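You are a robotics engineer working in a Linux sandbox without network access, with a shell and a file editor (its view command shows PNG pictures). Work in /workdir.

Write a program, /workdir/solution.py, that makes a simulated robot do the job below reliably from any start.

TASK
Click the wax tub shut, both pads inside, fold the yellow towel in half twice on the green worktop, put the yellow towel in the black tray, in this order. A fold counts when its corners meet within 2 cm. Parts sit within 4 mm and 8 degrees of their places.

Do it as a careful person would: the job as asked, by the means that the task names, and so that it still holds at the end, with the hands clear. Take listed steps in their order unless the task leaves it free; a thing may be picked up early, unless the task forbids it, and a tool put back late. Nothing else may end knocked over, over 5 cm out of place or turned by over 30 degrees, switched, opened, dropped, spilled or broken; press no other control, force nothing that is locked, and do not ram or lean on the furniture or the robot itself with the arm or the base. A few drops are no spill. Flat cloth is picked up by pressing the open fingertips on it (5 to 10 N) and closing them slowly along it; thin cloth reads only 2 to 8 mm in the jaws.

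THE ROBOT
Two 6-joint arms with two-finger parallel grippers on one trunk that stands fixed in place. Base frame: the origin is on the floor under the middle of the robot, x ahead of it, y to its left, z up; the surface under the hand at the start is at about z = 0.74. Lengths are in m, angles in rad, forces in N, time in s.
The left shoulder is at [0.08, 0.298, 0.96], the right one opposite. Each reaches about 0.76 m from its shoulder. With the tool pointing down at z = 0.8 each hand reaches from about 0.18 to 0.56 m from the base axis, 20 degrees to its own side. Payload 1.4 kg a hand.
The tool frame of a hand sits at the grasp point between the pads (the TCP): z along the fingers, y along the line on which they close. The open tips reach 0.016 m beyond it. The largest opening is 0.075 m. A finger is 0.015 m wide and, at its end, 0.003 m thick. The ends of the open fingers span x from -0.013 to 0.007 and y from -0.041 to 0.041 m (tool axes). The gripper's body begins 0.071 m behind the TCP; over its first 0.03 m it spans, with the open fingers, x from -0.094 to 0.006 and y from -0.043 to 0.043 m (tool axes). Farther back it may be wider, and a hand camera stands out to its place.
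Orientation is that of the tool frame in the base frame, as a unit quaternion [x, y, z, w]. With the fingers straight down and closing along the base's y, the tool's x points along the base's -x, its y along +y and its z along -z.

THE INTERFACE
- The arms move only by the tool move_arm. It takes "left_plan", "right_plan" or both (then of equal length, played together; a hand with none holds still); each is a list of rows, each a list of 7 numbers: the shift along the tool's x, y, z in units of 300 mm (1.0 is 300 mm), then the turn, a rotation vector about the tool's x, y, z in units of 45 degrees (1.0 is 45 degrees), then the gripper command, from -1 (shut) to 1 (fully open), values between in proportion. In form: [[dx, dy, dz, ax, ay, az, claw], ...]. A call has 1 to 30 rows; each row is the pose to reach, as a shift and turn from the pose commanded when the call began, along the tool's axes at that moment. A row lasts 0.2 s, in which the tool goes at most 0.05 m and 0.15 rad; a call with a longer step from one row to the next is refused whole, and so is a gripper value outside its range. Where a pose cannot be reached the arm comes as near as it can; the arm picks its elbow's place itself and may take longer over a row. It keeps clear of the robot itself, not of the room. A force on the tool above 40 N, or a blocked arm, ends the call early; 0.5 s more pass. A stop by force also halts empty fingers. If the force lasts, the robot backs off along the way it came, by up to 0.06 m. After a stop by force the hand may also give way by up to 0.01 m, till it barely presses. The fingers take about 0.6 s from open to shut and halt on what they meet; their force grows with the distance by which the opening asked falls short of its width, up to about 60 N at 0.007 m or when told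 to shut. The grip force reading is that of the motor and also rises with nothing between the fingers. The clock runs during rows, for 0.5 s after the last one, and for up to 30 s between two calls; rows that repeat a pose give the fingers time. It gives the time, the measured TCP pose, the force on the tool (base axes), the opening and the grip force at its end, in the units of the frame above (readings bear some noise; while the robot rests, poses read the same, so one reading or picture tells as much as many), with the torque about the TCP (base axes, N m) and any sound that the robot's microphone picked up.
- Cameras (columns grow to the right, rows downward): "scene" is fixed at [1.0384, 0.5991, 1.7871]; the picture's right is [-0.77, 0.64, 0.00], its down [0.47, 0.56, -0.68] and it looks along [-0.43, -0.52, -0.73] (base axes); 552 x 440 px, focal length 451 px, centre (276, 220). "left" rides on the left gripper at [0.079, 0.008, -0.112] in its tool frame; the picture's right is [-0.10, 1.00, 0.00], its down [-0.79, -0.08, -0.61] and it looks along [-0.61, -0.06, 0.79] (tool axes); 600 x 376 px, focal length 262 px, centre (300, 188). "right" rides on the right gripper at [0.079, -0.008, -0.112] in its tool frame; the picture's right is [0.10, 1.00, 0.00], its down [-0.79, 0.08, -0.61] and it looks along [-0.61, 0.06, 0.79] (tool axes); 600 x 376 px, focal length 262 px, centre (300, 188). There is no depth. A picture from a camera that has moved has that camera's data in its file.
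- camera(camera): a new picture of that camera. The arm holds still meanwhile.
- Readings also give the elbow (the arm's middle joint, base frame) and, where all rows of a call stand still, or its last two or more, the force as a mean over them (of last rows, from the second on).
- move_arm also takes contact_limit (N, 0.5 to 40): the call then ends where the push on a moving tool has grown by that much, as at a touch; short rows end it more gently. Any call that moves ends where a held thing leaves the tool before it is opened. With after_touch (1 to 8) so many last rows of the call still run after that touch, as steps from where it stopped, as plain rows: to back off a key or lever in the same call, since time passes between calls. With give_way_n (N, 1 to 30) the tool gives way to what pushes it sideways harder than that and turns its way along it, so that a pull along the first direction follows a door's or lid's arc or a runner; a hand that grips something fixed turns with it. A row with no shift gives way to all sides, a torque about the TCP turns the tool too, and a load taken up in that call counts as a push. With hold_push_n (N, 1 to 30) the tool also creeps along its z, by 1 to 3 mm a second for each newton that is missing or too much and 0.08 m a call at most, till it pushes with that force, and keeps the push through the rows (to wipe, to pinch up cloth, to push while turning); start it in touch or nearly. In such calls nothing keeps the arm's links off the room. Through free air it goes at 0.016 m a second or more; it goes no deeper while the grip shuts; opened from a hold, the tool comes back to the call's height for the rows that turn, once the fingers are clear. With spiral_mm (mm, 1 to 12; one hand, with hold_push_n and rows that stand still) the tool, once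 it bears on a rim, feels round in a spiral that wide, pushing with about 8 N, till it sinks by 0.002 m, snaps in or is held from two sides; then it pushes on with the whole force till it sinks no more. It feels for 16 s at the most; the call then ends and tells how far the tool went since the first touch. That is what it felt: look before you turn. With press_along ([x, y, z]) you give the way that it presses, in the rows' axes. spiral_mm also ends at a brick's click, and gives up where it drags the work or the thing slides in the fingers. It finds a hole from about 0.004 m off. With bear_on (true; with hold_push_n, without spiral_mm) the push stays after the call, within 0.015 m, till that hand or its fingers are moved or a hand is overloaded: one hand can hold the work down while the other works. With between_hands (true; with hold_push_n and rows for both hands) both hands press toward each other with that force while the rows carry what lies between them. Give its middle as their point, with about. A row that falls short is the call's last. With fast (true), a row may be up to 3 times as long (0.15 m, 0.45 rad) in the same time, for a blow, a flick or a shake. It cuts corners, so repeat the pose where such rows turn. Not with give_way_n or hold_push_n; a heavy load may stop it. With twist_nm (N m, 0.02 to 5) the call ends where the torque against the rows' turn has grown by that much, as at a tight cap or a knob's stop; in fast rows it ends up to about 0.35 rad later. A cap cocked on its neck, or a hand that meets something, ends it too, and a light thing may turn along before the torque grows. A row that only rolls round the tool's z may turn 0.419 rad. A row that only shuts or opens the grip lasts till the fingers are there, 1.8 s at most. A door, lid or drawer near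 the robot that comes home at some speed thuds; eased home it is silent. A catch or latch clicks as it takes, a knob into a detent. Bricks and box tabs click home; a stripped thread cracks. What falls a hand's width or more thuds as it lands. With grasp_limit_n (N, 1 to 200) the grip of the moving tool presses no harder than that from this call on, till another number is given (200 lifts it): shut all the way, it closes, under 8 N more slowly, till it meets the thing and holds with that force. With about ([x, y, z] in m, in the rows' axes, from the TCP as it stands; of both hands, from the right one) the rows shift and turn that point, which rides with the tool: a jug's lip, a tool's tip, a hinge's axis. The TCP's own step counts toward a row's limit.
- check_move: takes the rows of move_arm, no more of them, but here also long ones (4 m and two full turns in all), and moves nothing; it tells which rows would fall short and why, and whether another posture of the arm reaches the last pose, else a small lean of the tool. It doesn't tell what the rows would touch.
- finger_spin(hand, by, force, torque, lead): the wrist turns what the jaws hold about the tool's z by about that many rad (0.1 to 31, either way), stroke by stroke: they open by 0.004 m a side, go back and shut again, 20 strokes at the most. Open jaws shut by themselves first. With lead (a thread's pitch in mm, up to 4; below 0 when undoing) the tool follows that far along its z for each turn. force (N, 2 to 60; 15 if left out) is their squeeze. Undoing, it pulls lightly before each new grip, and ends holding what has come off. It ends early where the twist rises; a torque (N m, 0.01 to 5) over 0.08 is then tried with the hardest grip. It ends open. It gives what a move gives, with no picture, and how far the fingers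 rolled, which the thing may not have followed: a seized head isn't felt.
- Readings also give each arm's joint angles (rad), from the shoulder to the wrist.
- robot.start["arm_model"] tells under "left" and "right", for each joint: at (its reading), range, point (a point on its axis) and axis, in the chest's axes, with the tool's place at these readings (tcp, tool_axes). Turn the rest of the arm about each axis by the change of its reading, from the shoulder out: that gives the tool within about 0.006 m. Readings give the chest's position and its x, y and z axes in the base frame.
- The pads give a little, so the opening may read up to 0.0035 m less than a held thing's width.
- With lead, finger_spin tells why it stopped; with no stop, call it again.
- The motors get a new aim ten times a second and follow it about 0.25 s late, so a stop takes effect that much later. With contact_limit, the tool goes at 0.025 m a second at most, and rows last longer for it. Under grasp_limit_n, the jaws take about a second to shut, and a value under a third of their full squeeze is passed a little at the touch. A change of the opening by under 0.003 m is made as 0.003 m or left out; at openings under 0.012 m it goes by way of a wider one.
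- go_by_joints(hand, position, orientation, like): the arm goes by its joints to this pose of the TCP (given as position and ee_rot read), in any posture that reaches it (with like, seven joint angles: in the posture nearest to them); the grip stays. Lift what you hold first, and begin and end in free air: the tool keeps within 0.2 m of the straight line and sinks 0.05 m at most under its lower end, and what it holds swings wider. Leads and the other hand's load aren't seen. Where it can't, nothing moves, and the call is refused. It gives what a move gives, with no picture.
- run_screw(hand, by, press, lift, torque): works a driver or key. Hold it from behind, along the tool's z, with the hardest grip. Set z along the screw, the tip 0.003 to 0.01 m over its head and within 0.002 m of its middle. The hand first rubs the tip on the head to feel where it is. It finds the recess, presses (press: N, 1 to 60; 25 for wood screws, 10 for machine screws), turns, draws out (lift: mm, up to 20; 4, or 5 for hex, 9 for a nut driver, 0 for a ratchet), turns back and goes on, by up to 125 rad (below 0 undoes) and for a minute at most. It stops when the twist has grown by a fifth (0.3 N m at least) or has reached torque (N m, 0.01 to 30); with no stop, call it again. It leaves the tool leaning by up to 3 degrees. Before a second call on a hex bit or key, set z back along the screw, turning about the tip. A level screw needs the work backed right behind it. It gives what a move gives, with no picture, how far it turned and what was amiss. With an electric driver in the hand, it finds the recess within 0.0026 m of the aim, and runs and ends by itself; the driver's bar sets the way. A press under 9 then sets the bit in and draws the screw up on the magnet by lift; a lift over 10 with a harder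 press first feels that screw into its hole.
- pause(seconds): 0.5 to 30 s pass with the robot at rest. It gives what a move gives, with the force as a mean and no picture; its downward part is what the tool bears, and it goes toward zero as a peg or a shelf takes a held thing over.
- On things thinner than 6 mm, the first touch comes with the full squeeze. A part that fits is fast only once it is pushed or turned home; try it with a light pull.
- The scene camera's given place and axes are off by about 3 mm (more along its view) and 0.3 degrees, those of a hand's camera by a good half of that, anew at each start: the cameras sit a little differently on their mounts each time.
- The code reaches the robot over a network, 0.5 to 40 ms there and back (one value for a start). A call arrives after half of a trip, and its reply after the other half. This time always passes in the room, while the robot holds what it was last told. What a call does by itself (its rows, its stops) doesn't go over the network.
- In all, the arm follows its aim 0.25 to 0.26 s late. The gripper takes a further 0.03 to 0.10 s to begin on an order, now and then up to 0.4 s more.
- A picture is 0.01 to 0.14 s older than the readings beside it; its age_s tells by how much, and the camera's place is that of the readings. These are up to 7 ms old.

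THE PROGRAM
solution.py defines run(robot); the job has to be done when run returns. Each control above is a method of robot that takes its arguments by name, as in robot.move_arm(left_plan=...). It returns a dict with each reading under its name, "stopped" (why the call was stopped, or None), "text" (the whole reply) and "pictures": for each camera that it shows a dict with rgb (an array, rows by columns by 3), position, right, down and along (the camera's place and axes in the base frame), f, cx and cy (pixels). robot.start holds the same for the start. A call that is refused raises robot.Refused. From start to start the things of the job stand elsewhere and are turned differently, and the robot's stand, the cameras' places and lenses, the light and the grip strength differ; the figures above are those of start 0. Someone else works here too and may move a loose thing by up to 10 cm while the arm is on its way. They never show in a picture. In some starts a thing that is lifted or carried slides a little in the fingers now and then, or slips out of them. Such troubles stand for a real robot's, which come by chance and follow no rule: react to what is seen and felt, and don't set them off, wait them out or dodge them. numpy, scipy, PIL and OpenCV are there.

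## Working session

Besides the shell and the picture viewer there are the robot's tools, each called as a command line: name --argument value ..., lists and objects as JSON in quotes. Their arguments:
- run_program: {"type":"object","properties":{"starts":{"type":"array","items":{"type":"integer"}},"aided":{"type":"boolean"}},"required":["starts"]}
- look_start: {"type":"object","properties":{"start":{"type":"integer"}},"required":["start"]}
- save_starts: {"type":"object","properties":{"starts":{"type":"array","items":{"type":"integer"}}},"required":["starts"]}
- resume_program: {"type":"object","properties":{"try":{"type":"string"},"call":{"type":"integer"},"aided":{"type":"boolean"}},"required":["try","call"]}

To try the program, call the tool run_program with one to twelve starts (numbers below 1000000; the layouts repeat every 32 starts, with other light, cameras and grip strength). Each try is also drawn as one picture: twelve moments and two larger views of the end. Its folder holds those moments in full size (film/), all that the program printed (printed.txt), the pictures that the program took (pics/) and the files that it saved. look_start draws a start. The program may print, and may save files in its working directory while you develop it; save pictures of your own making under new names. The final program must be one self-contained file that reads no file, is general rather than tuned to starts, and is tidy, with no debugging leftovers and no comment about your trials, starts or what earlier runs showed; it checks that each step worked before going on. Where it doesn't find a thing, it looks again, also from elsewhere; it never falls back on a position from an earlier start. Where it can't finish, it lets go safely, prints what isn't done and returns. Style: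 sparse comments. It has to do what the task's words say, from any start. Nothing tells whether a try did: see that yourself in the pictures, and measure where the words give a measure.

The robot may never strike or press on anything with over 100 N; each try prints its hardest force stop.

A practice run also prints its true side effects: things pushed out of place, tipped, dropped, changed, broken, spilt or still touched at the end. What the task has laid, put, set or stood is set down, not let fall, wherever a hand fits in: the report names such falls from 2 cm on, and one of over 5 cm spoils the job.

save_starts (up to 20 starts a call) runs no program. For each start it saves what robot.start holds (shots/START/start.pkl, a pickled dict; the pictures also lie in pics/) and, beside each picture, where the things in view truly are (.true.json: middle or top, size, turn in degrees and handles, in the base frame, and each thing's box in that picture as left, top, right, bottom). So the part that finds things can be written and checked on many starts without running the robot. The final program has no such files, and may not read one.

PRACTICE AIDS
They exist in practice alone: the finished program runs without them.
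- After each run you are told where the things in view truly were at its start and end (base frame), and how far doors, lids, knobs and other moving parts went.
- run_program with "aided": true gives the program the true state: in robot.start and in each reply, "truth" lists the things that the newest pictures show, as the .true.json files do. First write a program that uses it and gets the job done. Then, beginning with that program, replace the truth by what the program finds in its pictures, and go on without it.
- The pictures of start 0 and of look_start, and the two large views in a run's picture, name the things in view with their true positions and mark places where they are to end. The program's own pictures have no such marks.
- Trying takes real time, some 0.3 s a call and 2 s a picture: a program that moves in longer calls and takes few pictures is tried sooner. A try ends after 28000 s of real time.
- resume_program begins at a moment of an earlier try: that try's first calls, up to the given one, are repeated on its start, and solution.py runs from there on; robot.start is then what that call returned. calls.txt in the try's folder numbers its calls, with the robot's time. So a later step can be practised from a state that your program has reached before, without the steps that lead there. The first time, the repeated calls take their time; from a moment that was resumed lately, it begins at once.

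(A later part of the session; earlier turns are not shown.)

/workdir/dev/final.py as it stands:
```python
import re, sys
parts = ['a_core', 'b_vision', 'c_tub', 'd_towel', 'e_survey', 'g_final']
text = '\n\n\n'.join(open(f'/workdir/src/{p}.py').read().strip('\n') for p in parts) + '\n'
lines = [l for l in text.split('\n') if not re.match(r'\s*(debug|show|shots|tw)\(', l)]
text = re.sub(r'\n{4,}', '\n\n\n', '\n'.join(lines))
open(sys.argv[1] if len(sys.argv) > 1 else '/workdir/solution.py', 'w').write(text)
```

```bash
cd /workdir && python3 dev/t30.py 12?,13? 2>&1 | tail -75; python3 dev/d2.py 125,134
```

```text
                 a   ya    b   yb   zB  ovL  ovR   wl   gl   wr   gr   Bx   By   Bz   tx   ty   tz  LBx  LBy  LBz  mCx  mCy stop
126_start448    -2    1   -0    7   13    5    6  3.8   60  4.2   18    2  -13    2  -33   24   22    2  -15    0    0    0    0
126_start461   -11    1    1    7   18    8    4  4.2   13  3.8   56    3  -15    2  -31   22   22    2  -15    3    0    0    1
134_start484    -1   -1   -0    8   18    4    1  3.8   38  3.4   15   -2   -9   -3  -41   17   23   -2   -7   -5   -0   -1    2
134_start479    -1    0    3    8   16    0   -1  4.4   34  3.9   52   -0  -17    2  -31   27   22    1  -16    2    0    0    0
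126_start451    -2   -3   -2    9   21    3    5  3.9   52  3.5   52    0  -14    0  -34   26   20   -1  -13    1    0    0    0
125_start435     1   -1    0    9   17   -6    0  3.9   58  5.1    9    1  -14   -1  -32   25   21   -0  -14   -1    0    0    0
126_start444    -0   -1   -4    8   21    3   11  3.8   52  3.8   52    3  -13   -2  -37   23   22    1  -14   -2   -1    0    0
126_start445    -4   -1   -2    9   19    6    3  3.6   60  2.9   60   -1   -7    0  -36   18   20   -2   -8    0   -1   -1    0
134_start493    -6   -0    3    9   18   -5   12  4.6   17  4.0    7    4  -12   -3  -34   24   22    4  -13   -2   -1   -0    0
120_start403     2   -2    1   10   19    1    1  3.8   58  2.8   57   -1  -14    0  -31   25   22   -2  -14   -1    0    0    0
126_start474    -3    4    2   10   17    3   -3  3.0   52  3.6   51    2  -16    4  -35   24   22    1  -15    4    0    0    1
126_start453    -3    4    0   10   16   -3    1  4.7   18  4.7   16    5  -13    2  -37   26   22    3  -16    2    0    0    0
125_start430    -2    3   -0   10   13   -1    6  4.5   18  3.5   59    1  -13   -1  -34   26   22   -1  -13   -2    0    0    1
126_start447    -3    2   -1   10   13   -3   -2  3.8   52  3.5   52   -0  -13    2  -33   26   20    0  -13    2    0    0    0
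125_start415     0    0   -2   10   21   -1    2  3.8   46  3.5   49    1   -6    2  -33   21   24    1   -6    2    0    0    0
125_start433     2   -0    1   11   18    2    9  3.5   55  3.8   55    0   -9    2  -35   21   21    0   -9    2    0    0    0
120_start400    -5   -3   -1   11   17   -5    5  3.6   52  2.5   52    1  -10    0  -38   24   22   -1  -11   -2   -0   -1    1
120_start409     4   -1    3   11   16    0    0  4.0   20  3.7   59    2  -15    2  -31   25   21    2  -14    2    0    0    0
125_start432    -3   -1   -1   11   21   -4   -5  3.9   52  5.0   11   -1  -14   -2  -31   28   22   -2  -14   -3    0    0    0
125_start414     1    2    4   11   14    4    5  4.1   51  3.5   51    4  -13   -0  -31   26   22    3  -15   -2    0    0    1
125_start429    -5   -1   -1   12   19    1    7  2.9   56  2.9   56    4  -11   -2  -37   21   22    3  -10   -2    0    0    0
134_start497     6   -3    1   12   20    2   15  4.0   55  3.4   25    1  -10   -0  -31   25   24    0  -11   -1    0    0    1
120_start404     1   -1    0   12   19    4    6  5.5    7  3.1   24    2  -10   -2  -35   25   23   -1  -11   -5    0    0    1
134_start495   -12    5   -3   12   12    1    1  3.5   54  4.8    8   -1  -16    0  -29   27   22   -3  -15    1    0    0    1
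126_start450    -1    0   -4   11   22    1    1  4.0   50  5.0   11   -1  -11   -3  -31   27   22   -2  -12   -4    0    0    0
125_start431     3   -6   -1   12   17    6    4  3.6   55  2.8   55   -3  -13   -2  -35   25   23   -6  -13   -3   -0   -1    0
125_start434    -3    0   -5   12   10   -4   -9  4.9   15  2.5   58    0   -8   15  -32   21   20   -1   -8   14    0    0    0
125_start428   -13    2    1   13   18    4    3  4.1   18  3.6   19    1  -10   -1  -33   23   20   -1  -12   -1    0    0    0
134_start480    -4    1    5   13   18    2    2  4.2   52  3.5   21    2   -7    3  -34   26   22    2   -8    2    0    0    0
120_start401     0    0    2   14   21    2    0  3.3   55  3.5   55    2  -13    1  -33   29   22    2  -13    0    0    0    0
125_start412    -1    2    4   13   16   10    6  4.0   52  2.6   52   -3  -11   -2  -33   26   21   -4  -13   -2    0    0    0
134_start499    -1    3    8   12   17   -3   -3  3.9   58  3.7   58    2  -12    2  -27   25   21    2  -13    2    0    0    0
120_start406    -3    1    6   13   18    1    3  3.9   46  2.6   57   -1  -11   -1  -33   26   22   -2  -11   -2   -1    0    1
120_start408    -2   -2   -3   15   17   -1   -7  4.0   45  3.6   60   -2  -12    0  -31   28   21   -4  -12   -1    0    0    1
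120_start411    -5    5    2   15   16   -9   -4  3.9   54  4.3   14    2  -13   -1  -33   30   22    1  -15   -1    0    0    2
122_start404     0    3    1   15   14   10    2  3.9   53  2.7   53   -1   -9   -4  -32   28   22   -2  -11   -6    0    0    1
126_start446    -2    3    7   14   17    2    4  4.0   51  3.5   16    1  -12   -0  -31   26   23   -1  -13   -2    0    0    0
134_start481    -2   -2    1   16   18    7   -5  3.8   41  4.1   15   -2  -11    0  -33   25   21   -3  -10    0    0    0    1
125_start413    -5    3    4   16   13    3    0  4.8   16  3.2   60    1  -11    1  -26   28   22    0  -12    2    0    0    0
134_start476    -5    2    6   15   17    3   -1  3.4   53  2.6   52   -0  -10   -1  -34   26   21   -2  -11    0    0    0    0
126_start452    -6   -2  -11   14   18   -5   -8  4.8    9  2.6   55   -3  -13   -4  -33   22   20   -5  -14   -6   -4   -3    0
120_start407    -3   -0    8   17   15   -2    1  3.3   53  3.3   13   -2  -12   -2  -31   28   23   -4  -12   -1    0    0    0
134_start506    -3    1   10   16   12   -4    0  3.4   46  2.6   51    4   -7   17  -33   26   22    4   -7   17    0    0    1
120_start405    -0   -1   -7   17   11    0  -11  5.0   15  2.5   51   -1  -10   12  -29   26   22   -2   -8   12    0    0    0
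134_start494    -6    3   13   17   19   -2    2  3.8   18  3.5   15    0   -8   -0  -32   27   22   -1   -8    0    0    0    1
126_start449     1   -2    6   21   17   -5    2  3.2   54  2.6   54    0    2   -2  -37   26   24   -1    2   -3    0    0    2
134_start477    -3    0   14   17   15    6    7  2.9   61  3.6   15    1  -10   -3  -29   26   24   -0  -10   -2    0    0    0
120_start410    -0    4   14   18    9   -7    1  3.1   51  2.6   51    2   -6   16  -34   27   23    3   -7   16   -1    0    1
mean          -2.3  0.5  1.7 12.4 16.7  0.7  1.6  3.9 42.7  3.5 39.7  0.6 -11.2  1.0 -32.9 25.0 21.8 -0.5 -11.5  0.6 -0.2 -0.1  0.4
sd             3.6  2.3  4.9  3.2  3.0  4.3  5.1  0.5 16.7  0.7 19.5  2.0  3.2  4.7  2.8  2.6  1.0  2.3  3.4  4.8  0.7  0.5  0.6
corr a         100  -42    4    1   10    5   15   -2   30  -14   23   -5   12    5   -5    9   29    4   15   -2   15   11   -5
corr ya        -42  100   36   11  -43  -10  -14   -1   -7   20  -15   30   -9   20   21   28   -8   32  -20   23   12   33   16
corr b           4   36  100   45  -20   -3   24  -43   22  -11  -15   32   27   16   17   33   42   32   24   19   30   41   18
corr yb          1   11   45  100  -29  -17  -28  -21    3  -40   -1  -20   56   18   19   45   25  -23   57   18   -2    6   25
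 412  -1   2   4  13  14 -87  -1  -6   3  -2   8   2   5  -4 -17  18   0 15 
 413  -5   3   4  16  16 -84   0  -2   4   0   5   1   7   1 -10  15  20 15 
 414   1   2   4  11  11 -86  -3  -4   3  -6   9  -3   1   5  -7  13  12 24 
 415   0   0  -2  10  10 -89  -6  -4   7  -1  11  -4   3   4  -9  15   8 14 
 428 -13   2   1  13  13 -95 -14 -12  13   1  19  -6  -2  10  -4  15  16 7 
 429  -5  -1  -1  12  12 -90   0   1   5  -5  10   2  11  -2 -15  20  12 19 
 430  -2   3  -0  10  10 -91  -3  -4   4  -3   8  -5  -1   6  -6  13   0 14 
 431   3  -6  -1  12  12 -88  -6  -4   6  -4  14  -7   1   7  -6  15   0 15 
 432  -3  -1  -1  11  11 -86  -6  -5   5  -5  10  -3   1   8  -5  14  12 10 
 433   2  -0   1  11  11 -86  -1  -2   4  -2   6  -4   0   7  -4  12   4 27 
 434  -3   0  -5  12  13 -91  -7  -4   4  -5   9  -5   3   6  -8  16   0 10 
 435   1  -1   0   9   9 -84  -5  -7   6  -4  12  -6  -1   8  -6  15   4 6 
 476  -5   2   6  15  16 -90  -2  -9   5  -1   9  -3  -2   7  -4  11   0 17 
 477  -3   0  14  17  22 -81   4  -6   6   1  11   3   3  12   0  12  20 19 AGAIN
 479  -1   0   3   8   8 -86  -5 -10   6  -5  11  -7  -4   9  -5  14   8 9 
 480  -4   1   5  13  14 -91  -8  -7   7  -3  10  -1   3   8  -6  15   0 6 
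 481  -2  -2   1  16  16 -90  -9  -8   3  -4   9  -7  -2   6  -3  10  12 12 
 484  -1  -1  -0   8   8 -91 -10  -8   4  -3  11  -9  -4   7  -6  14   0 4 
 493  -6  -0   3   9   9 -92   1   0   7  -3  10   1   7  12  -1  14  16 24 AGAIN
 494  -6   3  13  17  21 -86  -3 -15   7   3  15  -4  -4   7  -4  11   0 13 
 495 -12   5  -3  12  13 -92 -12  -8  10   3  16 -10  -4   7  -4  13   0 22 
 497   6  -3   1  12  12 -86  -1  -1   4  -8  12  -1   5   6  -8  15   8 23 
 499  -1   3   8  12  14 -83   0  -8   2  -1  10   0  -1   3  -4   7   4 14 
 506  -3   1  10  16  19 -88  -0 -11   9   2  13   0   0   9  -5  14  20 19 
       a  ya   b  yb  m1 tip exB exC eyB eyC  m2 sxB sxC syB syC  mS pitch
      -3   1   3  12  13 -88  -4  -6   6  -2  11  -3   1   6  -6  14   7
     4.1 2.2 4.7 2.7 3.7 3.2 4.3 3.9 2.4 2.8 2.9 3.6 3.9 3.7 3.7 2.5 7.2
```

```bash
cd /workdir && python3 dev/final.py && python3 -m py_compile solution.py && grep -nE "debug|P\.get|truth|show\(|shots\(|open\(|tw\(" solution.py; awk 'length>140' solution.py | wc -l; wc -l solution.py; python3 -m pyflakes solution.py 2>&1 | head; cp solution.py dev/final_v7.py; cat src/a_core.py
```

```text
0
1434 solution.py
python3.13: No module named pyflakes
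"""Put two wax pads in their tub, click its lid shut, fold the towel twice and lay it in the tray."""
from contextlib import suppress
from itertools import product

import cv2
import numpy as np
from scipy.optimize import least_squares
from scipy.spatial.transform import Rotation

TABLE = 0.74
CLOTH = TABLE + 0.004
UP = np.array([0.0, 0.0, 1.0])
OPEN = 0.075
TIP = np.array([0.002, 0.0, 0.016])
JOINTS = [0, 1, 3, 4, 5, 6]
# Per joint: the lag that friction causes, the play in the gears (rad) and the stiffness (N m / rad).
LAG = np.array([0.006, 0.022, 0.015, 0.011, 0.007, 0.009])
PLAY = np.array([0.0033, 0.0017, 0.0004, 0.0008, 0.0016, 0.0019])
STIFF = np.array([80.0, 80.0, 80.0, 40.0, 10.0, 10.0])
CARRY = TABLE + 0.105
RIM, LID_SEAT = 0.064, 0.052
TRAY, TRAY_RIM = 0.26, 0.04
GRIP_HEIGHT = {"pad": 0.007, "lid": 0.0045}
SQUEEZE = {"pad": 25, "lid": 45}
# By layers of cloth: what the jaws have to read at the first grip, the second and so on.
LEAST_WIDTHS = {1: (0.0018, 0.0018, 0.0014), 2: (0.005, 0.005, 0.004), 4: (0.0127, 0.0124, 0.012, 0.011, 0.0096, 0.0077)}
# Grips on the folded towel: how far before the middle of its fold, how much is taken in, and the hand's tilt.
STACK_GRIPS = [(0.028, 0.058, 0.26), (0.028, 0.068, 0.2), (0.016, 0.058, 0.26), (0.04, 0.064, 0.22)]
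# Round things as cylinders: radius, bottom, top.
SHAPES = {
    "pad": [(0.0225, 0.001, 0.016)],
    "lid": [(0.030, 0.0, 0.015)],
    "tub": [(0.027, 0.0, 0.064), (0.029, 0.049, 0.051)],
    "mouth": [(0.0247, RIM, RIM)],
}
KINDS = ("pad", "lid", "tub")


class Trouble(Exception):
    """The job can't be finished."""


    """A step failed and is worth another try."""


def rot(v):
    return Rotation.from_rotvec(v).as_matrix()


def rotvec(R):
    return Rotation.from_matrix(R).as_rotvec()


def norm(v):
    return float(np.linalg.norm(v))


def unit(v):
    return np.asarray(v, float) / max(norm(v), 1e-9)


def at(p, z):
    return np.array([p[0], p[1], z], float)


def heading(v):
    return float(np.arctan2(v[1], v[0]))


def way(angle):
    return np.array([np.cos(angle), np.sin(angle), 0.0])


def facing(yaw, tilt=0.0, toward=None):
    """Fingers down, the camera looking along yaw; the fingers lean by tilt toward a heading."""
    lean = np.cross(way(yaw if toward is None else toward), UP)
    return rot(lean * tilt) @ rot(UP * yaw) @ np.diag([-1.0, 1.0, -1.0])


class Arm:
    """Kinematics of one arm; offsets and shift take the motors' readings to the hand's true pose."""

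    def __init__(self, name, start):
        model = start["arm_model"][name]
        chest = np.array(start["chest position"])
        self.name = name
        self.side = 1 if name == "left" else -1
        self.zero = np.array(model["at"])[JOINTS]
        self.low, self.high = np.array(model["range"])[JOINTS].T
        self.low[2] = 0.38
        self.points = np.array(model["point"])[JOINTS] + chest
        self.axes = np.array([unit(model["axis"][j]) for j in JOINTS])
        self.tcp = np.array(model["tcp"]) + chest
        self.frame = Rotation.from_matrix(np.array(model["tool_axes"]).T).as_matrix()
        self.base = at(self.points[0], 0)
        self.offsets, self.shift = np.zeros(6), np.zeros(3)
        self.opening = OPEN
        self.q = self.zero
        self.update(start)
        self.sent, self.adrift = self.motor, False

    def update(self, reply):
        q = np.array(reply[self.name + "_joint angles"])[JOINTS]
        p, _, J = self.chain(q)
        self.motor = q + np.linalg.pinv(J[:3]) @ (reply[self.name + "_position"] - p)
        self.q = np.clip(self.q, self.motor - PLAY, self.motor + PLAY)
        self.width, self.squeeze = reply[self.name + "_grip_width"], reply[self.name + "_grip_force"]
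        self.force = np.array(reply.get(self.name + "_mean force", reply[self.name + "_contact_force"]))

    @property
    def p(self):
        return self.fk(self.q)[0]

    @property
    def R(self):
        return self.fk(self.q)[1]

    def chain(self, q):
        """The TCP's pose as the robot reckons it, and its Jacobian."""
        R, t = np.eye(3), np.zeros(3)
        points, axes = np.zeros((6, 3)), np.zeros((6, 3))
        for i, turn in enumerate(rot(self.axes * (q - self.zero)[:, None])):
            points[i], axes[i] = R @ self.points[i] + t, R @ self.axes[i]
            t = t + R @ (self.points[i] - turn @ self.points[i])
            R = R @ turn
        p = R @ self.tcp + t
        return p, R @ self.frame, np.vstack([np.cross(axes, p - points).T, axes.T])

    def fk(self, q):
        """The true pose of the point between the fingertips, and its Jacobian."""
        p, R, J = self.chain(q + self.offsets)
        J[:3] += np.cross(J[3:].T, R @ TIP).T
        return p + R @ TIP + self.shift, R, J

    def ik(self, p, R, q):
        weight = np.array([1, 1, 1, 0.3, 0.3, 0.3])
        for _ in range(40):
            now_p, now_R, J = self.fk(q)
            error = np.r_[p - now_p, rotvec(R @ now_R.T)] * weight
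            if norm(error) < 2e-5:
                break
            J = J * weight[:, None]
            step = J.T @ np.linalg.solve(J @ J.T + 2e-5 * np.eye(6), error)
            stuck = np.where(step > 0, q >= self.high, q <= self.low)
            if stuck.any():
                step = np.linalg.lstsq(J * ~stuck, error, rcond=1e-3)[0]
            q = np.clip(q + step * min(1, 0.3 / max(np.abs(step).max(), 1e-9)), self.low, self.high)
        return q, norm(error)

    def bend(self, p, R, margin=0.08):
        """The elbow's angle at a pose; 0 if the pose is out of reach."""
        q, error = self.ik(p, R, np.array([-self.bearing(p), 0.7, 1.4, 0.8, 1.57, 0.0]))
        return q[2] * (error < 3e-4 and np.all(q > self.low + margin) and np.all(q < self.high - margin))

    def leaning(self, p, R, toward):
        """Leans an orientation toward a heading till the arm gets to p without stretching."""
        for tilt in np.radians(np.arange(0, 37, 4)):
            leant = rot(np.cross(way(toward), UP) * tilt) @ R
            if self.bend(p, leant) > 0.8:
                break
        return leant

    def lag(self, q):
        """How far each joint trails its command; the shoulder's friction grows with its load."""
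        lag = LAG + PLAY
        lag[1] += 0.045 * (norm(self.chain(q)[0][:2] - self.base[:2]) - 0.4)
        return lag

    def bearing(self, p):
        return heading(np.asarray(p)[:2] - self.base[:2])


class Rig:
    """Moves the soft arms; commands lead each joint by its friction lag."""

    def __init__(self, robot):
        self.robot = robot
        self.left, self.right = Arm("left", robot.start), Arm("right", robot.start)
        self.arms = (self.left, self.right)
        self.scene_fix = np.zeros(6)
        self.reply = robot.start
        self.snapped, self.rested = False, True

    def take(self, reply):
        self.reply, self.rested = reply, False
        self.snapped |= "snap" in str(reply.get("heard"))
        for arm in self.arms:
            arm.update(reply)

    def play(self, plans, **options):
        """plans: for each arm, rows of (joint angles, opening). Returns why it stopped early, if it did."""
        rows = {arm: [(arm.sent, arm.opening)] for arm in plans}
        for i in range(len(next(iter(plans.values())))):
            now = {arm: np.clip(plan[i][0], arm.low + 0.01, arm.high - 0.01) for arm, plan in plans.items()}
            ends = [(arm.chain(rows[arm][-1][0]), arm.chain(q)) for arm, q in now.items()]
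            parts = 1 + int(max(max(norm(a[0] - b[0]) / 0.045, norm(rotvec(a[1].T @ b[1])) / 0.14) for a, b in ends))
            for arm, q in now.items():
                rows[arm] += [(part, plans[arm][i][1]) for part in np.linspace(rows[arm][-1][0], q, parts + 1)[1:]]
        for first in range(1, len(next(iter(rows.values()))), 30):
            call = {}
            for arm in rows:
                p0, R0, _ = arm.chain(arm.sent)
                call[arm.name + "_plan"] = []
                for q, opening in rows[arm][first:first + 30]:
                    p, R, _ = arm.chain(q)
                    row = np.r_[R0.T @ (p - p0) / 0.3, rotvec(R0.T @ R) / (np.pi / 4), np.clip(2 * opening / OPEN - 1, -1, 1)]
                    call[arm.name + "_plan"].append(row.tolist())
            self.take(self.robot.move_arm(**call, **options))
            stop = self.reply["stopped"] or ("out of reach" if "out of reach" in self.reply["text"] else None)
            for arm in rows:
                arm.sent, arm.opening = rows[arm][first:first + 30][-1]
            if stop:
                for arm in rows:
                    arm.sent, arm.opening, arm.adrift = arm.motor, rows[arm][first][1], True
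                return stop
        return None

    def anchor(self, arm):
        """Rows count from the last command, which is unknown once a call has ended early; this sets it anew."""
        p, R, _ = arm.chain(arm.sent)
        with suppress(self.robot.Refused):
            self.take(self.robot.go_by_joints(hand=arm.name, position=p.tolist(), like=np.insert(arm.sent, 2, 0).tolist(),
                                              orientation=Rotation.from_matrix(R).as_quat().tolist()))
            arm.adrift = False
            debug('anchored', mm(arm.chain(arm.motor)[0] - p))

    def move(self, paths, step=0.03, hold=1, opening=None, **options):
        """paths: for each arm, the same number of (fingertip position, orientation) waypoints."""
        for arm in paths:
            if arm.adrift and arm.p[2] > TABLE + 0.085:
                self.anchor(arm)
        poses = {arm: [] for arm in paths}
        last = {arm: (arm.p, arm.R) for arm in paths}
        for i in range(len(next(iter(paths.values())))):
            turns = {arm: rotvec(last[arm][1].T @ paths[arm][i][1]) for arm in paths}
            parts = 1 + int(max(max(norm(paths[a][i][0] - last[a][0]) / step, norm(turns[a]) / min(0.13, 6 * step))
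                                for a in paths))
            for arm in paths:
                p0, R0 = last[arm]
                for t in np.arange(1, parts + 1) / parts:
                    poses[arm].append((p0 + (paths[arm][i][0] - p0) * t, R0 @ rot(turns[arm] * t)))
                last[arm] = paths[arm][i]
        plans = {}
        for arm in paths:
            q, reached, lead, plan = arm.q, arm.q, np.zeros(6), []
            for p, R in poses[arm]:
                q, error = arm.ik(p, R, q)
                if error > 0.02:
                    raise Again("a place is out of reach")
                moved = np.abs(q - reached) > 0.003
                lead = np.where(moved, np.sign(q - reached), lead)
                reached = np.where(moved, q, reached)
                plan.append((q + lead * arm.lag(q), arm.opening if opening is None else opening))
            plans[arm] = plan + plan[-1:] * hold
        return self.play(plans, **options)

    def creep(self, aims):
        """Eases the joints' commands over to these angles."""
        rows = 2 + int(max(np.max(np.abs(aim - arm.motor) - arm.lag(arm.q)) for arm, aim in aims.items()).clip(0) / 0.01)
        plans = {}
        for arm, aim in aims.items():
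            taut = arm.motor + np.clip(aim - arm.motor, -0.7 * arm.lag(arm.q), 0.7 * arm.lag(arm.q))
            plans[arm] = [(q, arm.opening) for q in np.linspace(taut, aim, rows)]
        return self.play(plans)

    def settle(self, goals, across=0.001, height=0.002, tries=6):
        """Creeps up on fingertip positions: the shoulder sets the height, the wrist the rest; the elbow is too jerky."""
        last = {arm: np.zeros(6) for arm in goals}
        for _ in range(tries):
            aims = {}
            for arm, goal in goals.items():
                p, _, J = arm.fk(arm.q)
                error, step = goal - p, np.zeros(6)
                if abs(error[2]) > height:
                    step[[1, 3, 4]] = np.linalg.lstsq(J[:3, [1, 3, 4]], error, rcond=0.02)[0]
                elif norm(error[:2]) > across:
                    step[3:5] = np.linalg.lstsq(J[:2, 3:5], error[:2], rcond=0.02)[0]
                step = np.clip(step, -0.08, 0.08) * (np.abs(step) > 0.002)
                if step.any():
                    fresh = arm.q + step + np.sign(step) * arm.lag(arm.q) * np.where(step * last[arm] < 0, 0.75, 0.9)
                    further = arm.sent + np.sign(step) * np.clip(np.abs(step), 0.0035, 0.012)
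                    aims[arm] = np.where(step == 0, arm.motor, np.where(step * last[arm] > 0, further, fresh))
                last[arm] = step
            if not aims or self.creep(aims):
                break

    def allows(self, arm, poses):
        """Whether the arm gets to these poses, one after another, clear of the robot itself."""
        if not all(arm.bend(p, R) for p, R in poses):
            return False
        if min((p - 0.13 * R[:, 2])[0] for p, R in poses) > 0.33:
            return True
        p0, R0, _ = arm.chain(arm.sent)
        q, rows = arm.q, []
        for p, R in poses:
            q = arm.ik(p - [0.01, 0, 0.012], R, q)[0]
            p, R, _ = arm.chain(q)
            rows.append(np.r_[R0.T @ (p - p0) / 0.3, rotvec(R0.T @ R) / (np.pi / 4), 1].tolist())
        return "fall short" not in self.robot.check_move(**{arm.name + "_plan": rows})["text"]

    def bearing_on(self, arm, force):
        """Joint commands that make the fingertips push with this force where they stand."""
        give = arm.fk(arm.q)[2][:3].T @ force / STIFF
        return arm.motor + give + np.clip(give, -LAG, LAG)

    def grip(self, arms, opening, rows=3, **options):
        return self.play({arm: [(arm.motor, w) for w in np.linspace(arm.opening, opening, rows + 1)[1:]] + [(arm.motor, opening)]
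                          for arm in arms}, **options)

    def park(self, arms, opening=None):
        """Takes the hands up and aside, out of the scene camera's way."""
        paths = {}
        for arm in arms:
            above = at(arm.p, max(arm.p[2], TABLE + 0.12))
            aside = np.array([0.29, arm.side * 0.38, 0.93])
            if norm(arm.p - aside) > 0.03:
                paths[arm] = [(above, arm.leaning(above, arm.R, arm.bearing(above))), (aside, facing(0))]
        if paths:
            self.move(paths, step=0.04, opening=opening)

    def slide(self, arm, p, R, shift, opening):
        """Presses the fingertips on a thing and slides it along the worktop."""
        self.move({arm: [(p + shift / 2 + UP * 0.07, R), (p + UP * 0.03, R)]}, opening=opening)
        self.move({arm: [(p, R), (p + shift, R)]}, step=0.006)
        self.move({arm: [(p + shift + UP * 0.07, R)]})

    def look(self, arm=None):
        if arm and not self.rested:
            # A hand comes to rest later than its readings do.
            self.take(self.robot.pause(seconds=0.7))
            self.rested = True
        name = arm.name if arm else "scene"
        return View(self.robot.camera(camera=name)["pictures"][name], arm, self.scene_fix)

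    def seek(self, finder, name):
        """What finder makes of the scene camera's view or, failing that, of the hands' views from above."""
        for arm, y in ((None, 0), (None, 0), (self.right, -0.35), (self.right, -0.1), (self.left, 0.1)):
            self.park(self.arms)
            if arm:
                self.move({arm: [(np.array([0.28, y, 0.98]), facing(0))]}, step=0.04)
            found = finder(self.look(arm))
            if found is not None:
                return found
        raise Trouble(f"the {name} can't be found")
```

run_program --starts '[1036,1037,1038,1039,1040,1041,1042,1043,1044,1045,1046,1047]'

```text
start 1036: the program ran to its end; ended at 315 s after 315 calls; force stops 0; side effects: none; picture: runs/135_start1036/film.png
truly, at the start (base frame, m): wax tub middle [0.291, 0.423, 0.772], turned 179.0 degrees; wax pad middle [0.339, 0.567, 0.748], turned 116.0 degrees; wax pad middle [0.33, 0.327, 0.748], turned -132.0 degrees; tub lid middle [0.546, 0.355, 0.747], turned 164.0 degrees; yellow towel middle [0.479, 0.054, 0.744], its own corners [[0.289, 0.209, 0.744], [0.315, -0.134, 0.743], [0.671, -0.109, 0.745], [0.641, 0.245, 0.744]], 98% lying open; green worktop top [0.552, 0.05, 0.74], turned -90.0 degrees; black tray top [0.41, -0.3, 0.744], turned -90.0 degrees; black tray middle [0.41, -0.3, 0.76], turned -90.0 degrees
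truly, at the end (base frame, m): wax tub middle [0.29, 0.422, 0.772], turned 179.0 degrees; tub lid middle [0.29, 0.422, 0.799], turned 84.0 degrees; yellow towel middle [0.407, -0.295, 0.756], its own corners [[0.482, -0.201, 0.752], [0.485, -0.199, 0.756], [0.488, -0.208, 0.764], [0.487, -0.204, 0.747]], 26% lying open; green worktop top [0.552, 0.05, 0.74], turned -90.0 degrees; black tray top [0.41, -0.3, 0.744], turned -90.0 degrees; black tray middle [0.41, -0.3, 0.76], turned -90.0 degrees

start 1037: the program ran to its end; ended at 260 s after 242 calls; force stops 0; side effects: none; picture: runs/135_start1037/film.png
truly, at the start (base frame, m): wax tub middle [0.321, 0.298, 0.772], turned 103.0 degrees; wax pad middle [0.533, 0.477, 0.748], turned 91.0 degrees; wax pad middle [0.515, 0.34, 0.748], turned 45.0 degrees; tub lid middle [0.343, 0.492, 0.747], turned -7.0 degrees; yellow towel middle [0.552, 0.073, 0.744], its own corners [[0.38, 0.248, 0.744], [0.368, -0.095, 0.743], [0.725, -0.111, 0.745], [0.734, 0.245, 0.744]], 98% lying open; green worktop top [0.602, 0.05, 0.74], turned -90.0 degrees; black tray top [0.46, -0.3, 0.744], turned -90.0 degrees; black tray middle [0.46, -0.3, 0.76], turned -90.0 degrees
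truly, at the end (base frame, m): wax tub middle [0.318, 0.298, 0.772], turned 103.0 degrees; tub lid middle [0.318, 0.298, 0.799], turned -41.0 degrees; yellow towel middle [0.459, -0.294, 0.756], its own corners [[0.543, -0.203, 0.753], [0.537, -0.196, 0.756], [0.54, -0.211, 0.764], [0.541, -0.204, 0.747]], 26% lying open; green worktop top [0.602, 0.05, 0.74], turned -90.0 degrees; black tray top [0.46, -0.3, 0.744], turned -90.0 degrees; black tray middle [0.46, -0.3, 0.76], turned -90.0 degrees

start 1038: the program ran to its end; ended at 361 s after 298 calls; force stops 0; side effects: none; picture: runs/135_start1038/film.png
truly, at the start (base frame, m): wax tub middle [0.494, 0.207, 0.772], turned 133.0 degrees; wax pad middle [0.29, 0.193, 0.748], turned 155.0 degrees; wax pad middle [0.461, 0.355, 0.748], turned -132.0 degrees; tub lid middle [0.321, 0.313, 0.747], turned 43.0 degrees; yellow towel middle [0.458, -0.081, 0.744], its own corners [[0.256, 0.058, 0.744], [0.31, -0.281, 0.743], [0.663, -0.228, 0.745], [0.604, 0.123, 0.744]], 98% lying open; green worktop top [0.552, -0.1, 0.74], turned -90.0 degrees; black tray top [0.41, -0.45, 0.744], turned -90.0 degrees
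truly, at the end (base frame, m): wax tub middle [0.493, 0.205, 0.772], turned 134.0 degrees; tub lid middle [0.493, 0.205, 0.799], turned 107.0 degrees; yellow towel middle [0.423, -0.452, 0.756], its own corners [[0.497, -0.357, 0.752], [0.498, -0.351, 0.756], [0.5, -0.364, 0.767], [0.497, -0.358, 0.747]], 26% lying open; green worktop top [0.552, -0.1, 0.74], turned -90.0 degrees; black tray top [0.41, -0.45, 0.744], turned -90.0 degrees; black tray middle [0.41, -0.45, 0.76], turned -90.0 degrees

start 1039: the program ran to its end; ended at 261 s after 259 calls; force stops 0; side effects: none; picture: runs/135_start1039/film.png
truly, at the start (base frame, m): wax tub middle [0.274, 0.189, 0.772], turned -72.0 degrees; wax pad middle [0.563, 0.268, 0.748], turned 122.0 degrees; wax pad middle [0.241, 0.109, 0.748], turned -9.0 degrees; tub lid middle [0.316, 0.079, 0.747], turned -176.0 degrees; yellow towel middle [0.492, -0.143, 0.744], its own corners [[0.287, -0.008, 0.744], [0.347, -0.346, 0.743], [0.699, -0.286, 0.745], [0.634, 0.064, 0.744]], 98% lying open; green worktop top [0.502, -0.15, 0.74], turned -90.0 degrees; black tray top [0.36, -0.5, 0.744], turned -90.0 degrees
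truly, at the end (base frame, m): wax tub middle [0.274, 0.189, 0.772], turned -73.0 degrees; tub lid middle [0.274, 0.189, 0.799], turned -162.0 degrees; yellow towel middle [0.368, -0.501, 0.756], its own corners [[0.441, -0.406, 0.752], [0.443, -0.4, 0.756], [0.447, -0.414, 0.765], [0.444, -0.408, 0.747]], 26% lying open; green worktop top [0.502, -0.15, 0.74], turned -90.0 degrees; black tray top [0.36, -0.5, 0.744], turned -90.0 degrees; black tray middle [0.36, -0.5, 0.76], turned -90.0 degrees

start 1040: the program ran to its end; ended at 305 s after 309 calls; force stops 0; side effects: none; picture: runs/135_start1040/film.png
truly, at the start (base frame, m): wax tub middle [0.318, 0.327, 0.772], turned 90.0 degrees; wax pad middle [0.619, 0.377, 0.748], turned 49.0 degrees; wax pad middle [0.52, 0.328, 0.748], turned 89.0 degrees; tub lid middle [0.348, 0.503, 0.747], turned -145.0 degrees; yellow towel middle [0.446, 0.048, 0.744], its own corners [[0.258, 0.206, 0.744], [0.278, -0.137, 0.743], [0.635, -0.119, 0.745], [0.611, 0.236, 0.744]], 97% lying open; green worktop top [0.552, 0.0, 0.74], turned -90.0 degrees; black tray top [0.41, -0.35, 0.744], turned -90.0 degrees; black tray middle [0.41, -0.35, 0.76], turned -90.0 degrees
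truly, at the end (base frame, m): wax tub middle [0.318, 0.328, 0.772], turned 90.0 degrees; tub lid middle [0.318, 0.328, 0.799], turned -175.0 degrees; yellow towel middle [0.413, -0.343, 0.756], its own corners [[0.489, -0.249, 0.752], [0.483, -0.242, 0.756], [0.489, -0.256, 0.764], [0.489, -0.249, 0.747]], 26% lying open; green worktop top [0.552, 0.0, 0.74], turned -90.0 degrees; black tray top [0.41, -0.35, 0.744], turned -90.0 degrees; black tray middle [0.41, -0.35, 0.76], turned -90.0 degrees

start 1041: the program ran to its end; ended at 263 s after 227 calls; force stops 0; side effects: none; picture: runs/135_start1041/film.png
truly, at the start (base frame, m): wax tub middle [0.53, 0.262, 0.772], turned 104.0 degrees; wax pad middle [0.428, 0.327, 0.748], turned 67.0 degrees; wax pad middle [0.315, 0.404, 0.748], turned 23.0 degrees; tub lid middle [0.322, 0.304, 0.747], turned -85.0 degrees; yellow towel middle [0.539, 0.043, 0.744], its own corners [[0.351, 0.201, 0.744], [0.371, -0.142, 0.743], [0.728, -0.124, 0.745], [0.704, 0.231, 0.744]], 98% lying open; green worktop top [0.602, 0.0, 0.74], turned -90.0 degrees; black tray top [0.46, -0.35, 0.744], turned -90.0 degrees; black tray middle [0.46, -0.35, 0.76], turned -90.0 degrees
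truly, at the end (base frame, m): wax tub middle [0.535, 0.261, 0.772], turned 100.0 degrees; tub lid middle [0.535, 0.261, 0.799], turned 6.0 degrees; yellow towel middle [0.462, -0.345, 0.756], its own corners [[0.538, -0.25, 0.752], [0.535, -0.245, 0.758], [0.54, -0.259, 0.764], [0.538, -0.252, 0.747]], 26% lying open; green worktop top [0.602, 0.0, 0.74], turned -90.0 degrees; black tray top [0.46, -0.35, 0.744], turned -90.0 degrees; black tray middle [0.46, -0.35, 0.76], turned -90.0 degrees

start 1042: the program ran to its end; ended at 270 s after 244 calls; force stops 0; side effects: none; picture: runs/135_start1042/film.png
truly, at the start (base frame, m): wax tub middle [0.49, 0.23, 0.772], turned 114.0 degrees; wax pad middle [0.279, 0.173, 0.748], turned 61.0 degrees; wax pad middle [0.478, 0.42, 0.748], turned 56.0 degrees; tub lid middle [0.282, 0.287, 0.747], turned -72.0 degrees; yellow towel middle [0.465, -0.098, 0.744], its own corners [[0.271, 0.052, 0.744], [0.305, -0.29, 0.743], [0.661, -0.257, 0.745], [0.622, 0.097, 0.744]], 98% lying open; green worktop top [0.552, -0.1, 0.74], turned -90.0 degrees; black tray top [0.41, -0.45, 0.744], turned -90.0 degrees
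truly, at the end (base frame, m): wax tub middle [0.531, 0.271, 0.772], turned 116.0 degrees; tub lid middle [0.531, 0.271, 0.799], turned 7.0 degrees; yellow towel middle [0.416, -0.453, 0.756], its own corners [[0.497, -0.366, 0.753], [0.497, -0.355, 0.756], [0.499, -0.369, 0.765], [0.496, -0.365, 0.747]], 26% lying open; green worktop top [0.552, -0.1, 0.74], turned -90.0 degrees; black tray top [0.41, -0.45, 0.744], turned -90.0 degrees; black tray middle [0.41, -0.45, 0.76], turned -90.0 degrees

start 1043: the program ran to its end; ended at 328 s after 266 calls; force stops 1, the hardest at 40 N; side effects: none; picture: runs/135_start1043/film.png
truly, at the start (base frame, m): wax tub middle [0.488, 0.405, 0.772], turned 141.0 degrees; wax pad middle [0.659, 0.24, 0.748], turned 0.0 degrees; wax pad middle [0.575, 0.167, 0.748], turned 83.0 degrees; tub lid middle [0.394, 0.114, 0.747], turned 21.0 degrees; yellow towel middle [0.594, -0.083, 0.744], its own corners [[0.394, 0.059, 0.744], [0.442, -0.28, 0.743], [0.796, -0.234, 0.745], [0.744, 0.118, 0.744]], 98% lying open; green worktop top [0.652, -0.1, 0.74], turned -90.0 degrees; black tray top [0.51, -0.45, 0.744], turned -90.0 degrees
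truly, at the end (base frame, m): wax tub middle [0.487, 0.406, 0.772], turned 142.0 degrees; tub lid middle [0.487, 0.406, 0.799], turned 4.0 degrees; yellow towel middle [0.511, -0.447, 0.756], its own corners [[0.587, -0.361, 0.752], [0.588, -0.346, 0.75], [0.593, -0.36, 0.764], [0.588, -0.36, 0.747]], 27% lying open; green worktop top [0.652, -0.1, 0.74], turned -90.0 degrees; black tray top [0.51, -0.45, 0.744], turned -90.0 degrees; black tray middle [0.51, -0.45, 0.76], turned -90.0 degrees

start 1044: the program ran to its end; ended at 243 s after 231 calls; force stops 0; side effects: none; picture: runs/135_start1044/film.png
truly, at the start (base frame, m): wax tub middle [0.353, 0.288, 0.772], turned -43.0 degrees; wax pad middle [0.306, 0.179, 0.748], turned -144.0 degrees; wax pad middle [0.528, 0.341, 0.748], turned 2.0 degrees; tub lid middle [0.339, 0.379, 0.747], turned -93.0 degrees; yellow towel middle [0.458, -0.028, 0.744], its own corners [[0.264, 0.123, 0.744], [0.298, -0.219, 0.743], [0.653, -0.187, 0.745], [0.616, 0.166, 0.744]], 97% lying open; green worktop top [0.552, -0.05, 0.74], turned -90.0 degrees; black tray top [0.41, -0.4, 0.744], turned -90.0 degrees; black tray middle [0.41, -0.4, 0.76], turned -90.0 degrees
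truly, at the end (base frame, m): wax tub middle [0.354, 0.289, 0.772], turned -42.0 degrees; tub lid middle [0.354, 0.289, 0.799], turned -112.0 degrees; yellow towel middle [0.411, -0.4, 0.756], its own corners [[0.49, -0.308, 0.753], [0.484, -0.3, 0.756], [0.49, -0.315, 0.764], [0.492, -0.308, 0.747]], 26% lying open; green worktop top [0.552, -0.05, 0.74], turned -90.0 degrees; black tray top [0.41, -0.4, 0.744], turned -90.0 degrees; black tray middle [0.41, -0.4, 0.76], turned -90.0 degrees

start 1045: the program ran to its end; ended at 303 s after 301 calls; force stops 0; side effects: none; picture: runs/135_start1045/film.png
truly, at the start (base frame, m): wax tub middle [0.29, 0.226, 0.772], turned -106.0 degrees; wax pad middle [0.328, 0.371, 0.748], turned -167.0 degrees; wax pad middle [0.63, 0.326, 0.748], turned -173.0 degrees; tub lid middle [0.398, 0.267, 0.747], turned -28.0 degrees; yellow towel middle [0.456, -0.043, 0.744], its own corners [[0.255, 0.098, 0.744], [0.305, -0.241, 0.743], [0.659, -0.193, 0.745], [0.605, 0.159, 0.744]], 98% lying open; green worktop top [0.552, -0.05, 0.74], turned -90.0 degrees; black tray top [0.41, -0.4, 0.744], turned -90.0 degrees
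truly, at the end (base frame, m): wax tub middle [0.29, 0.225, 0.772], turned -107.0 degrees; tub lid middle [0.29, 0.225, 0.799], turned -40.0 degrees; yellow towel middle [0.413, -0.393, 0.756], its own corners [[0.49, -0.3, 0.752], [0.49, -0.296, 0.757], [0.494, -0.31, 0.767], [0.491, -0.301, 0.747]], 26% lying open; green worktop top [0.552, -0.05, 0.74], turned -90.0 degrees; black tray top [0.41, -0.4, 0.744], turned -90.0 degrees; black tray middle [0.41, -0.4, 0.76], turned -90.0 degrees

start 1046: the program ran to its end; ended at 323 s after 300 calls; force stops 0; side effects: none; picture: runs/135_start1046/film.png
truly, at the start (base frame, m): wax tub middle [0.308, 0.513, 0.772], turned -179.0 degrees; wax pad middle [0.348, 0.246, 0.748], turned 36.0 degrees; wax pad middle [0.491, 0.424, 0.748], turned 131.0 degrees; tub lid middle [0.335, 0.374, 0.747], turned -47.0 degrees; yellow towel middle [0.431, 0.003, 0.744], its own corners [[0.233, 0.148, 0.744], [0.276, -0.192, 0.743], [0.631, -0.151, 0.745], [0.584, 0.202, 0.744]], 98% lying open; green worktop top [0.502, 0.0, 0.74], turned -90.0 degrees; black tray top [0.36, -0.35, 0.744], turned -90.0 degrees
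truly, at the end (base frame, m): wax tub middle [0.306, 0.512, 0.772], turned -178.0 degrees; tub lid middle [0.306, 0.512, 0.799], turned -21.0 degrees; yellow towel middle [0.366, -0.357, 0.756], its own corners [[0.438, -0.263, 0.751], [0.436, -0.252, 0.753], [0.439, -0.261, 0.763], [0.443, -0.271, 0.747]], 26% lying open; green worktop top [0.502, 0.0, 0.74], turned -90.0 degrees; black tray top [0.36, -0.35, 0.744], turned -90.0 degrees; black tray middle [0.36, -0.35, 0.76], turned -90.0 degrees

start 1047: the program ran to its end; ended at 288 s after 268 calls; force stops 0; side effects: none; picture: runs/135_start1047/film.png
truly, at the start (base frame, m): wax tub middle [0.305, 0.269, 0.772], turned 70.0 degrees; wax pad middle [0.513, 0.287, 0.748], turned 16.0 degrees; wax pad middle [0.473, 0.436, 0.748], turned 115.0 degrees; tub lid middle [0.309, 0.426, 0.747], turned -157.0 degrees; yellow towel middle [0.521, 0.004, 0.744], its own corners [[0.313, 0.134, 0.744], [0.381, -0.202, 0.743], [0.731, -0.135, 0.745], [0.659, 0.213, 0.744]], 98% lying open; green worktop top [0.552, 0.0, 0.74], turned -90.0 degrees; black tray top [0.41, -0.35, 0.744], turned -90.0 degrees; black tray middle [0.41, -0.35, 0.76], turned -90.0 degrees
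truly, at the end (base frame, m): wax tub middle [0.304, 0.27, 0.772], turned 70.0 degrees; tub lid middle [0.304, 0.27, 0.799], turned 167.0 degrees; yellow towel middle [0.413, -0.353, 0.756], its own corners [[0.493, -0.267, 0.752], [0.487, -0.25, 0.751], [0.496, -0.266, 0.762], [0.489, -0.265, 0.747]], 27% lying open; green worktop top [0.552, 0.0, 0.74], turned -90.0 degrees; black tray top [0.41, -0.35, 0.744], turned -90.0 degrees; black tray middle [0.41, -0.35, 0.76], turned -90.0 degrees
```

View /workdir/runs/135_start1046/film.png

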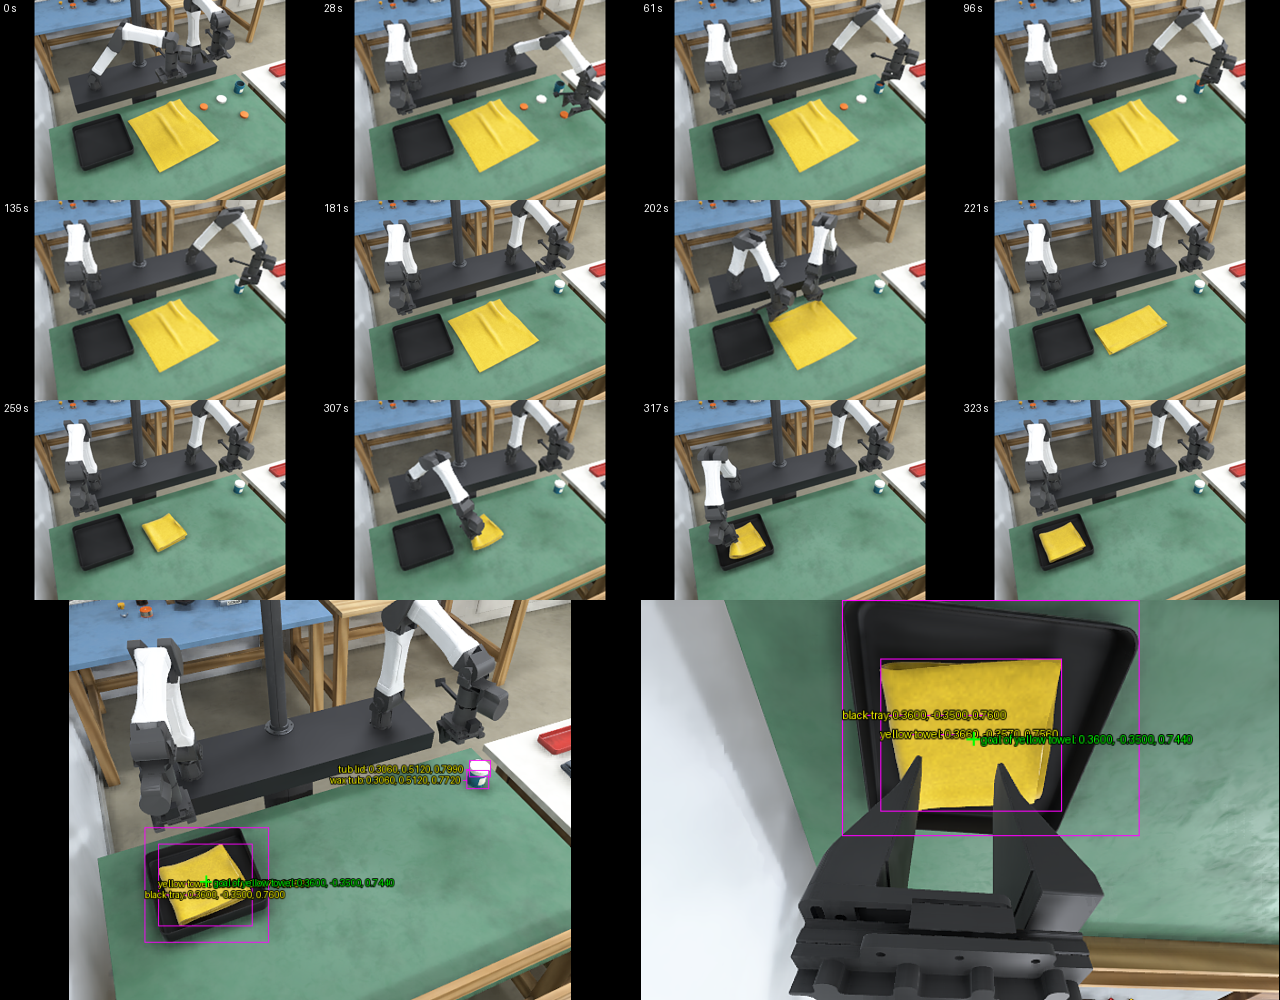

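```bash
cd /workdir && for d in runs/135_*; do echo $d $(wc -c < $d/printed.txt) $(grep -ci snap $d/calls.txt); done; tail -5 runs/135_start1046/calls.txt | cut -c1-300; cat mk.sh; cat src/f_main.py; ls src dev | head -120
```

```text
runs/135_start1036 0 0
runs/135_start1037 0 0
runs/135_start1038 0 0
runs/135_start1039 0 0
runs/135_start1040 0 0
runs/135_start1041 0 0
runs/135_start1042 0 0
runs/135_start1043 0 0
runs/135_start1044 0 0
runs/135_start1045 0 0
runs/135_start1046 0 0
runs/135_start1047 0 0
296 319.3 s move_arm
297 321.6 s move_arm
298 322.9 s move_arm
299 322.9 s camera
300 323.0 s camera
#!/bin/sh
cd /workdir; cat src/a_core.py src/b_vision.py dev/dbg.py "$@" > solution.py; python3 -m py_compile solution.py; date


def run(robot):
    robot = Counted(robot)
    rig = Rig(robot)
    P.update(variant(robot))
    tub, towel = Tub(rig), Towel(rig)
    left = ["shutting the tub on both pads", "the first fold", "the second fold", "laying the towel in the tray"]
    try:
        views = survey(rig)
        if not P.get('notub'): tub.close(views)
        left.pop(0)
        for step in (towel.first_fold, towel.second_fold, towel.stow):
            mark(rig, step.__name__, size=towel.size)
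            towel.do(step)
            left.pop(0)
    except (Trouble, Again, robot.Refused) as trouble:
        print(f"Not done: {', '.join(left)} ({trouble}).")
        for release in (tub.set_down if tub.carried else towel.let_go, lambda: rig.park(rig.arms, OPEN)):
            with suppress(Trouble, Again, robot.Refused):
                release()
    save()
dev:
a1.py
a2.py
a3.py
a4.py
a5.py
a6.py
a7.pkl
a7.py
a8.py
a9.py
a_core_v2.py
a_core_v3.py
a_core_v4.py
a_core_v5.py
al.py
b_vision_v4.py
b_vision_v5.py
base0.py
bias.py
c.sh
c0.py
c_tub_v2.py
c_tub_v3.py
c_tub_v4.py
c_tub_v5.py
cases.txt
comb.py
cr.py
cre.pkl
cre.py
cre2.py
cz.py
d2.py
d3.py
d_towel_before.py
d_towel_final_v1.py
d_towel_final_v2.py
d_towel_hooks.py
d_towel_v1.py
d_towel_v2.py
d_towel_v3.py
d_towel_v4.py
d_towel_v5.py
d_towel_v6.py
dbg.py
dv.py
e1.py
e2.py
e3.py
e4.py
e5.py
e6.py
e7.py
e8.py
e9.py
ed.py
ey.py
f1.py
f1s.py
f1t.py
f2.npy
f2.pkl
f2.py
f2s.py
f2t.py
f3.py
f4.py
f5.py
f6.py
f7.py
final.py
final_v1.py
final_v2.py
final_v3.py
final_v5.py
final_v7.py
fr.py
g.sh
g1.py
gw.py
h1.py
h2.py
h3.py
h4.py
hd.py
hp.py
kin.py
l2.py
lagstat.py
ld.py
lib.py
lidstat.py
mc.py
mc2.py
old_core.py
old_vision.py
opt.py
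ov.py
ov2.py
ov3.py
pb.py
pic.py
queue.txt
r2.py
r3.py
rect.py
rect0.py
rect1.py
rect2.py
rep.py
rs.py
rs2.py
s2.py
sd.py
sg.py
sheet.py
sheet0.png
sheet1.png
skew.py
```

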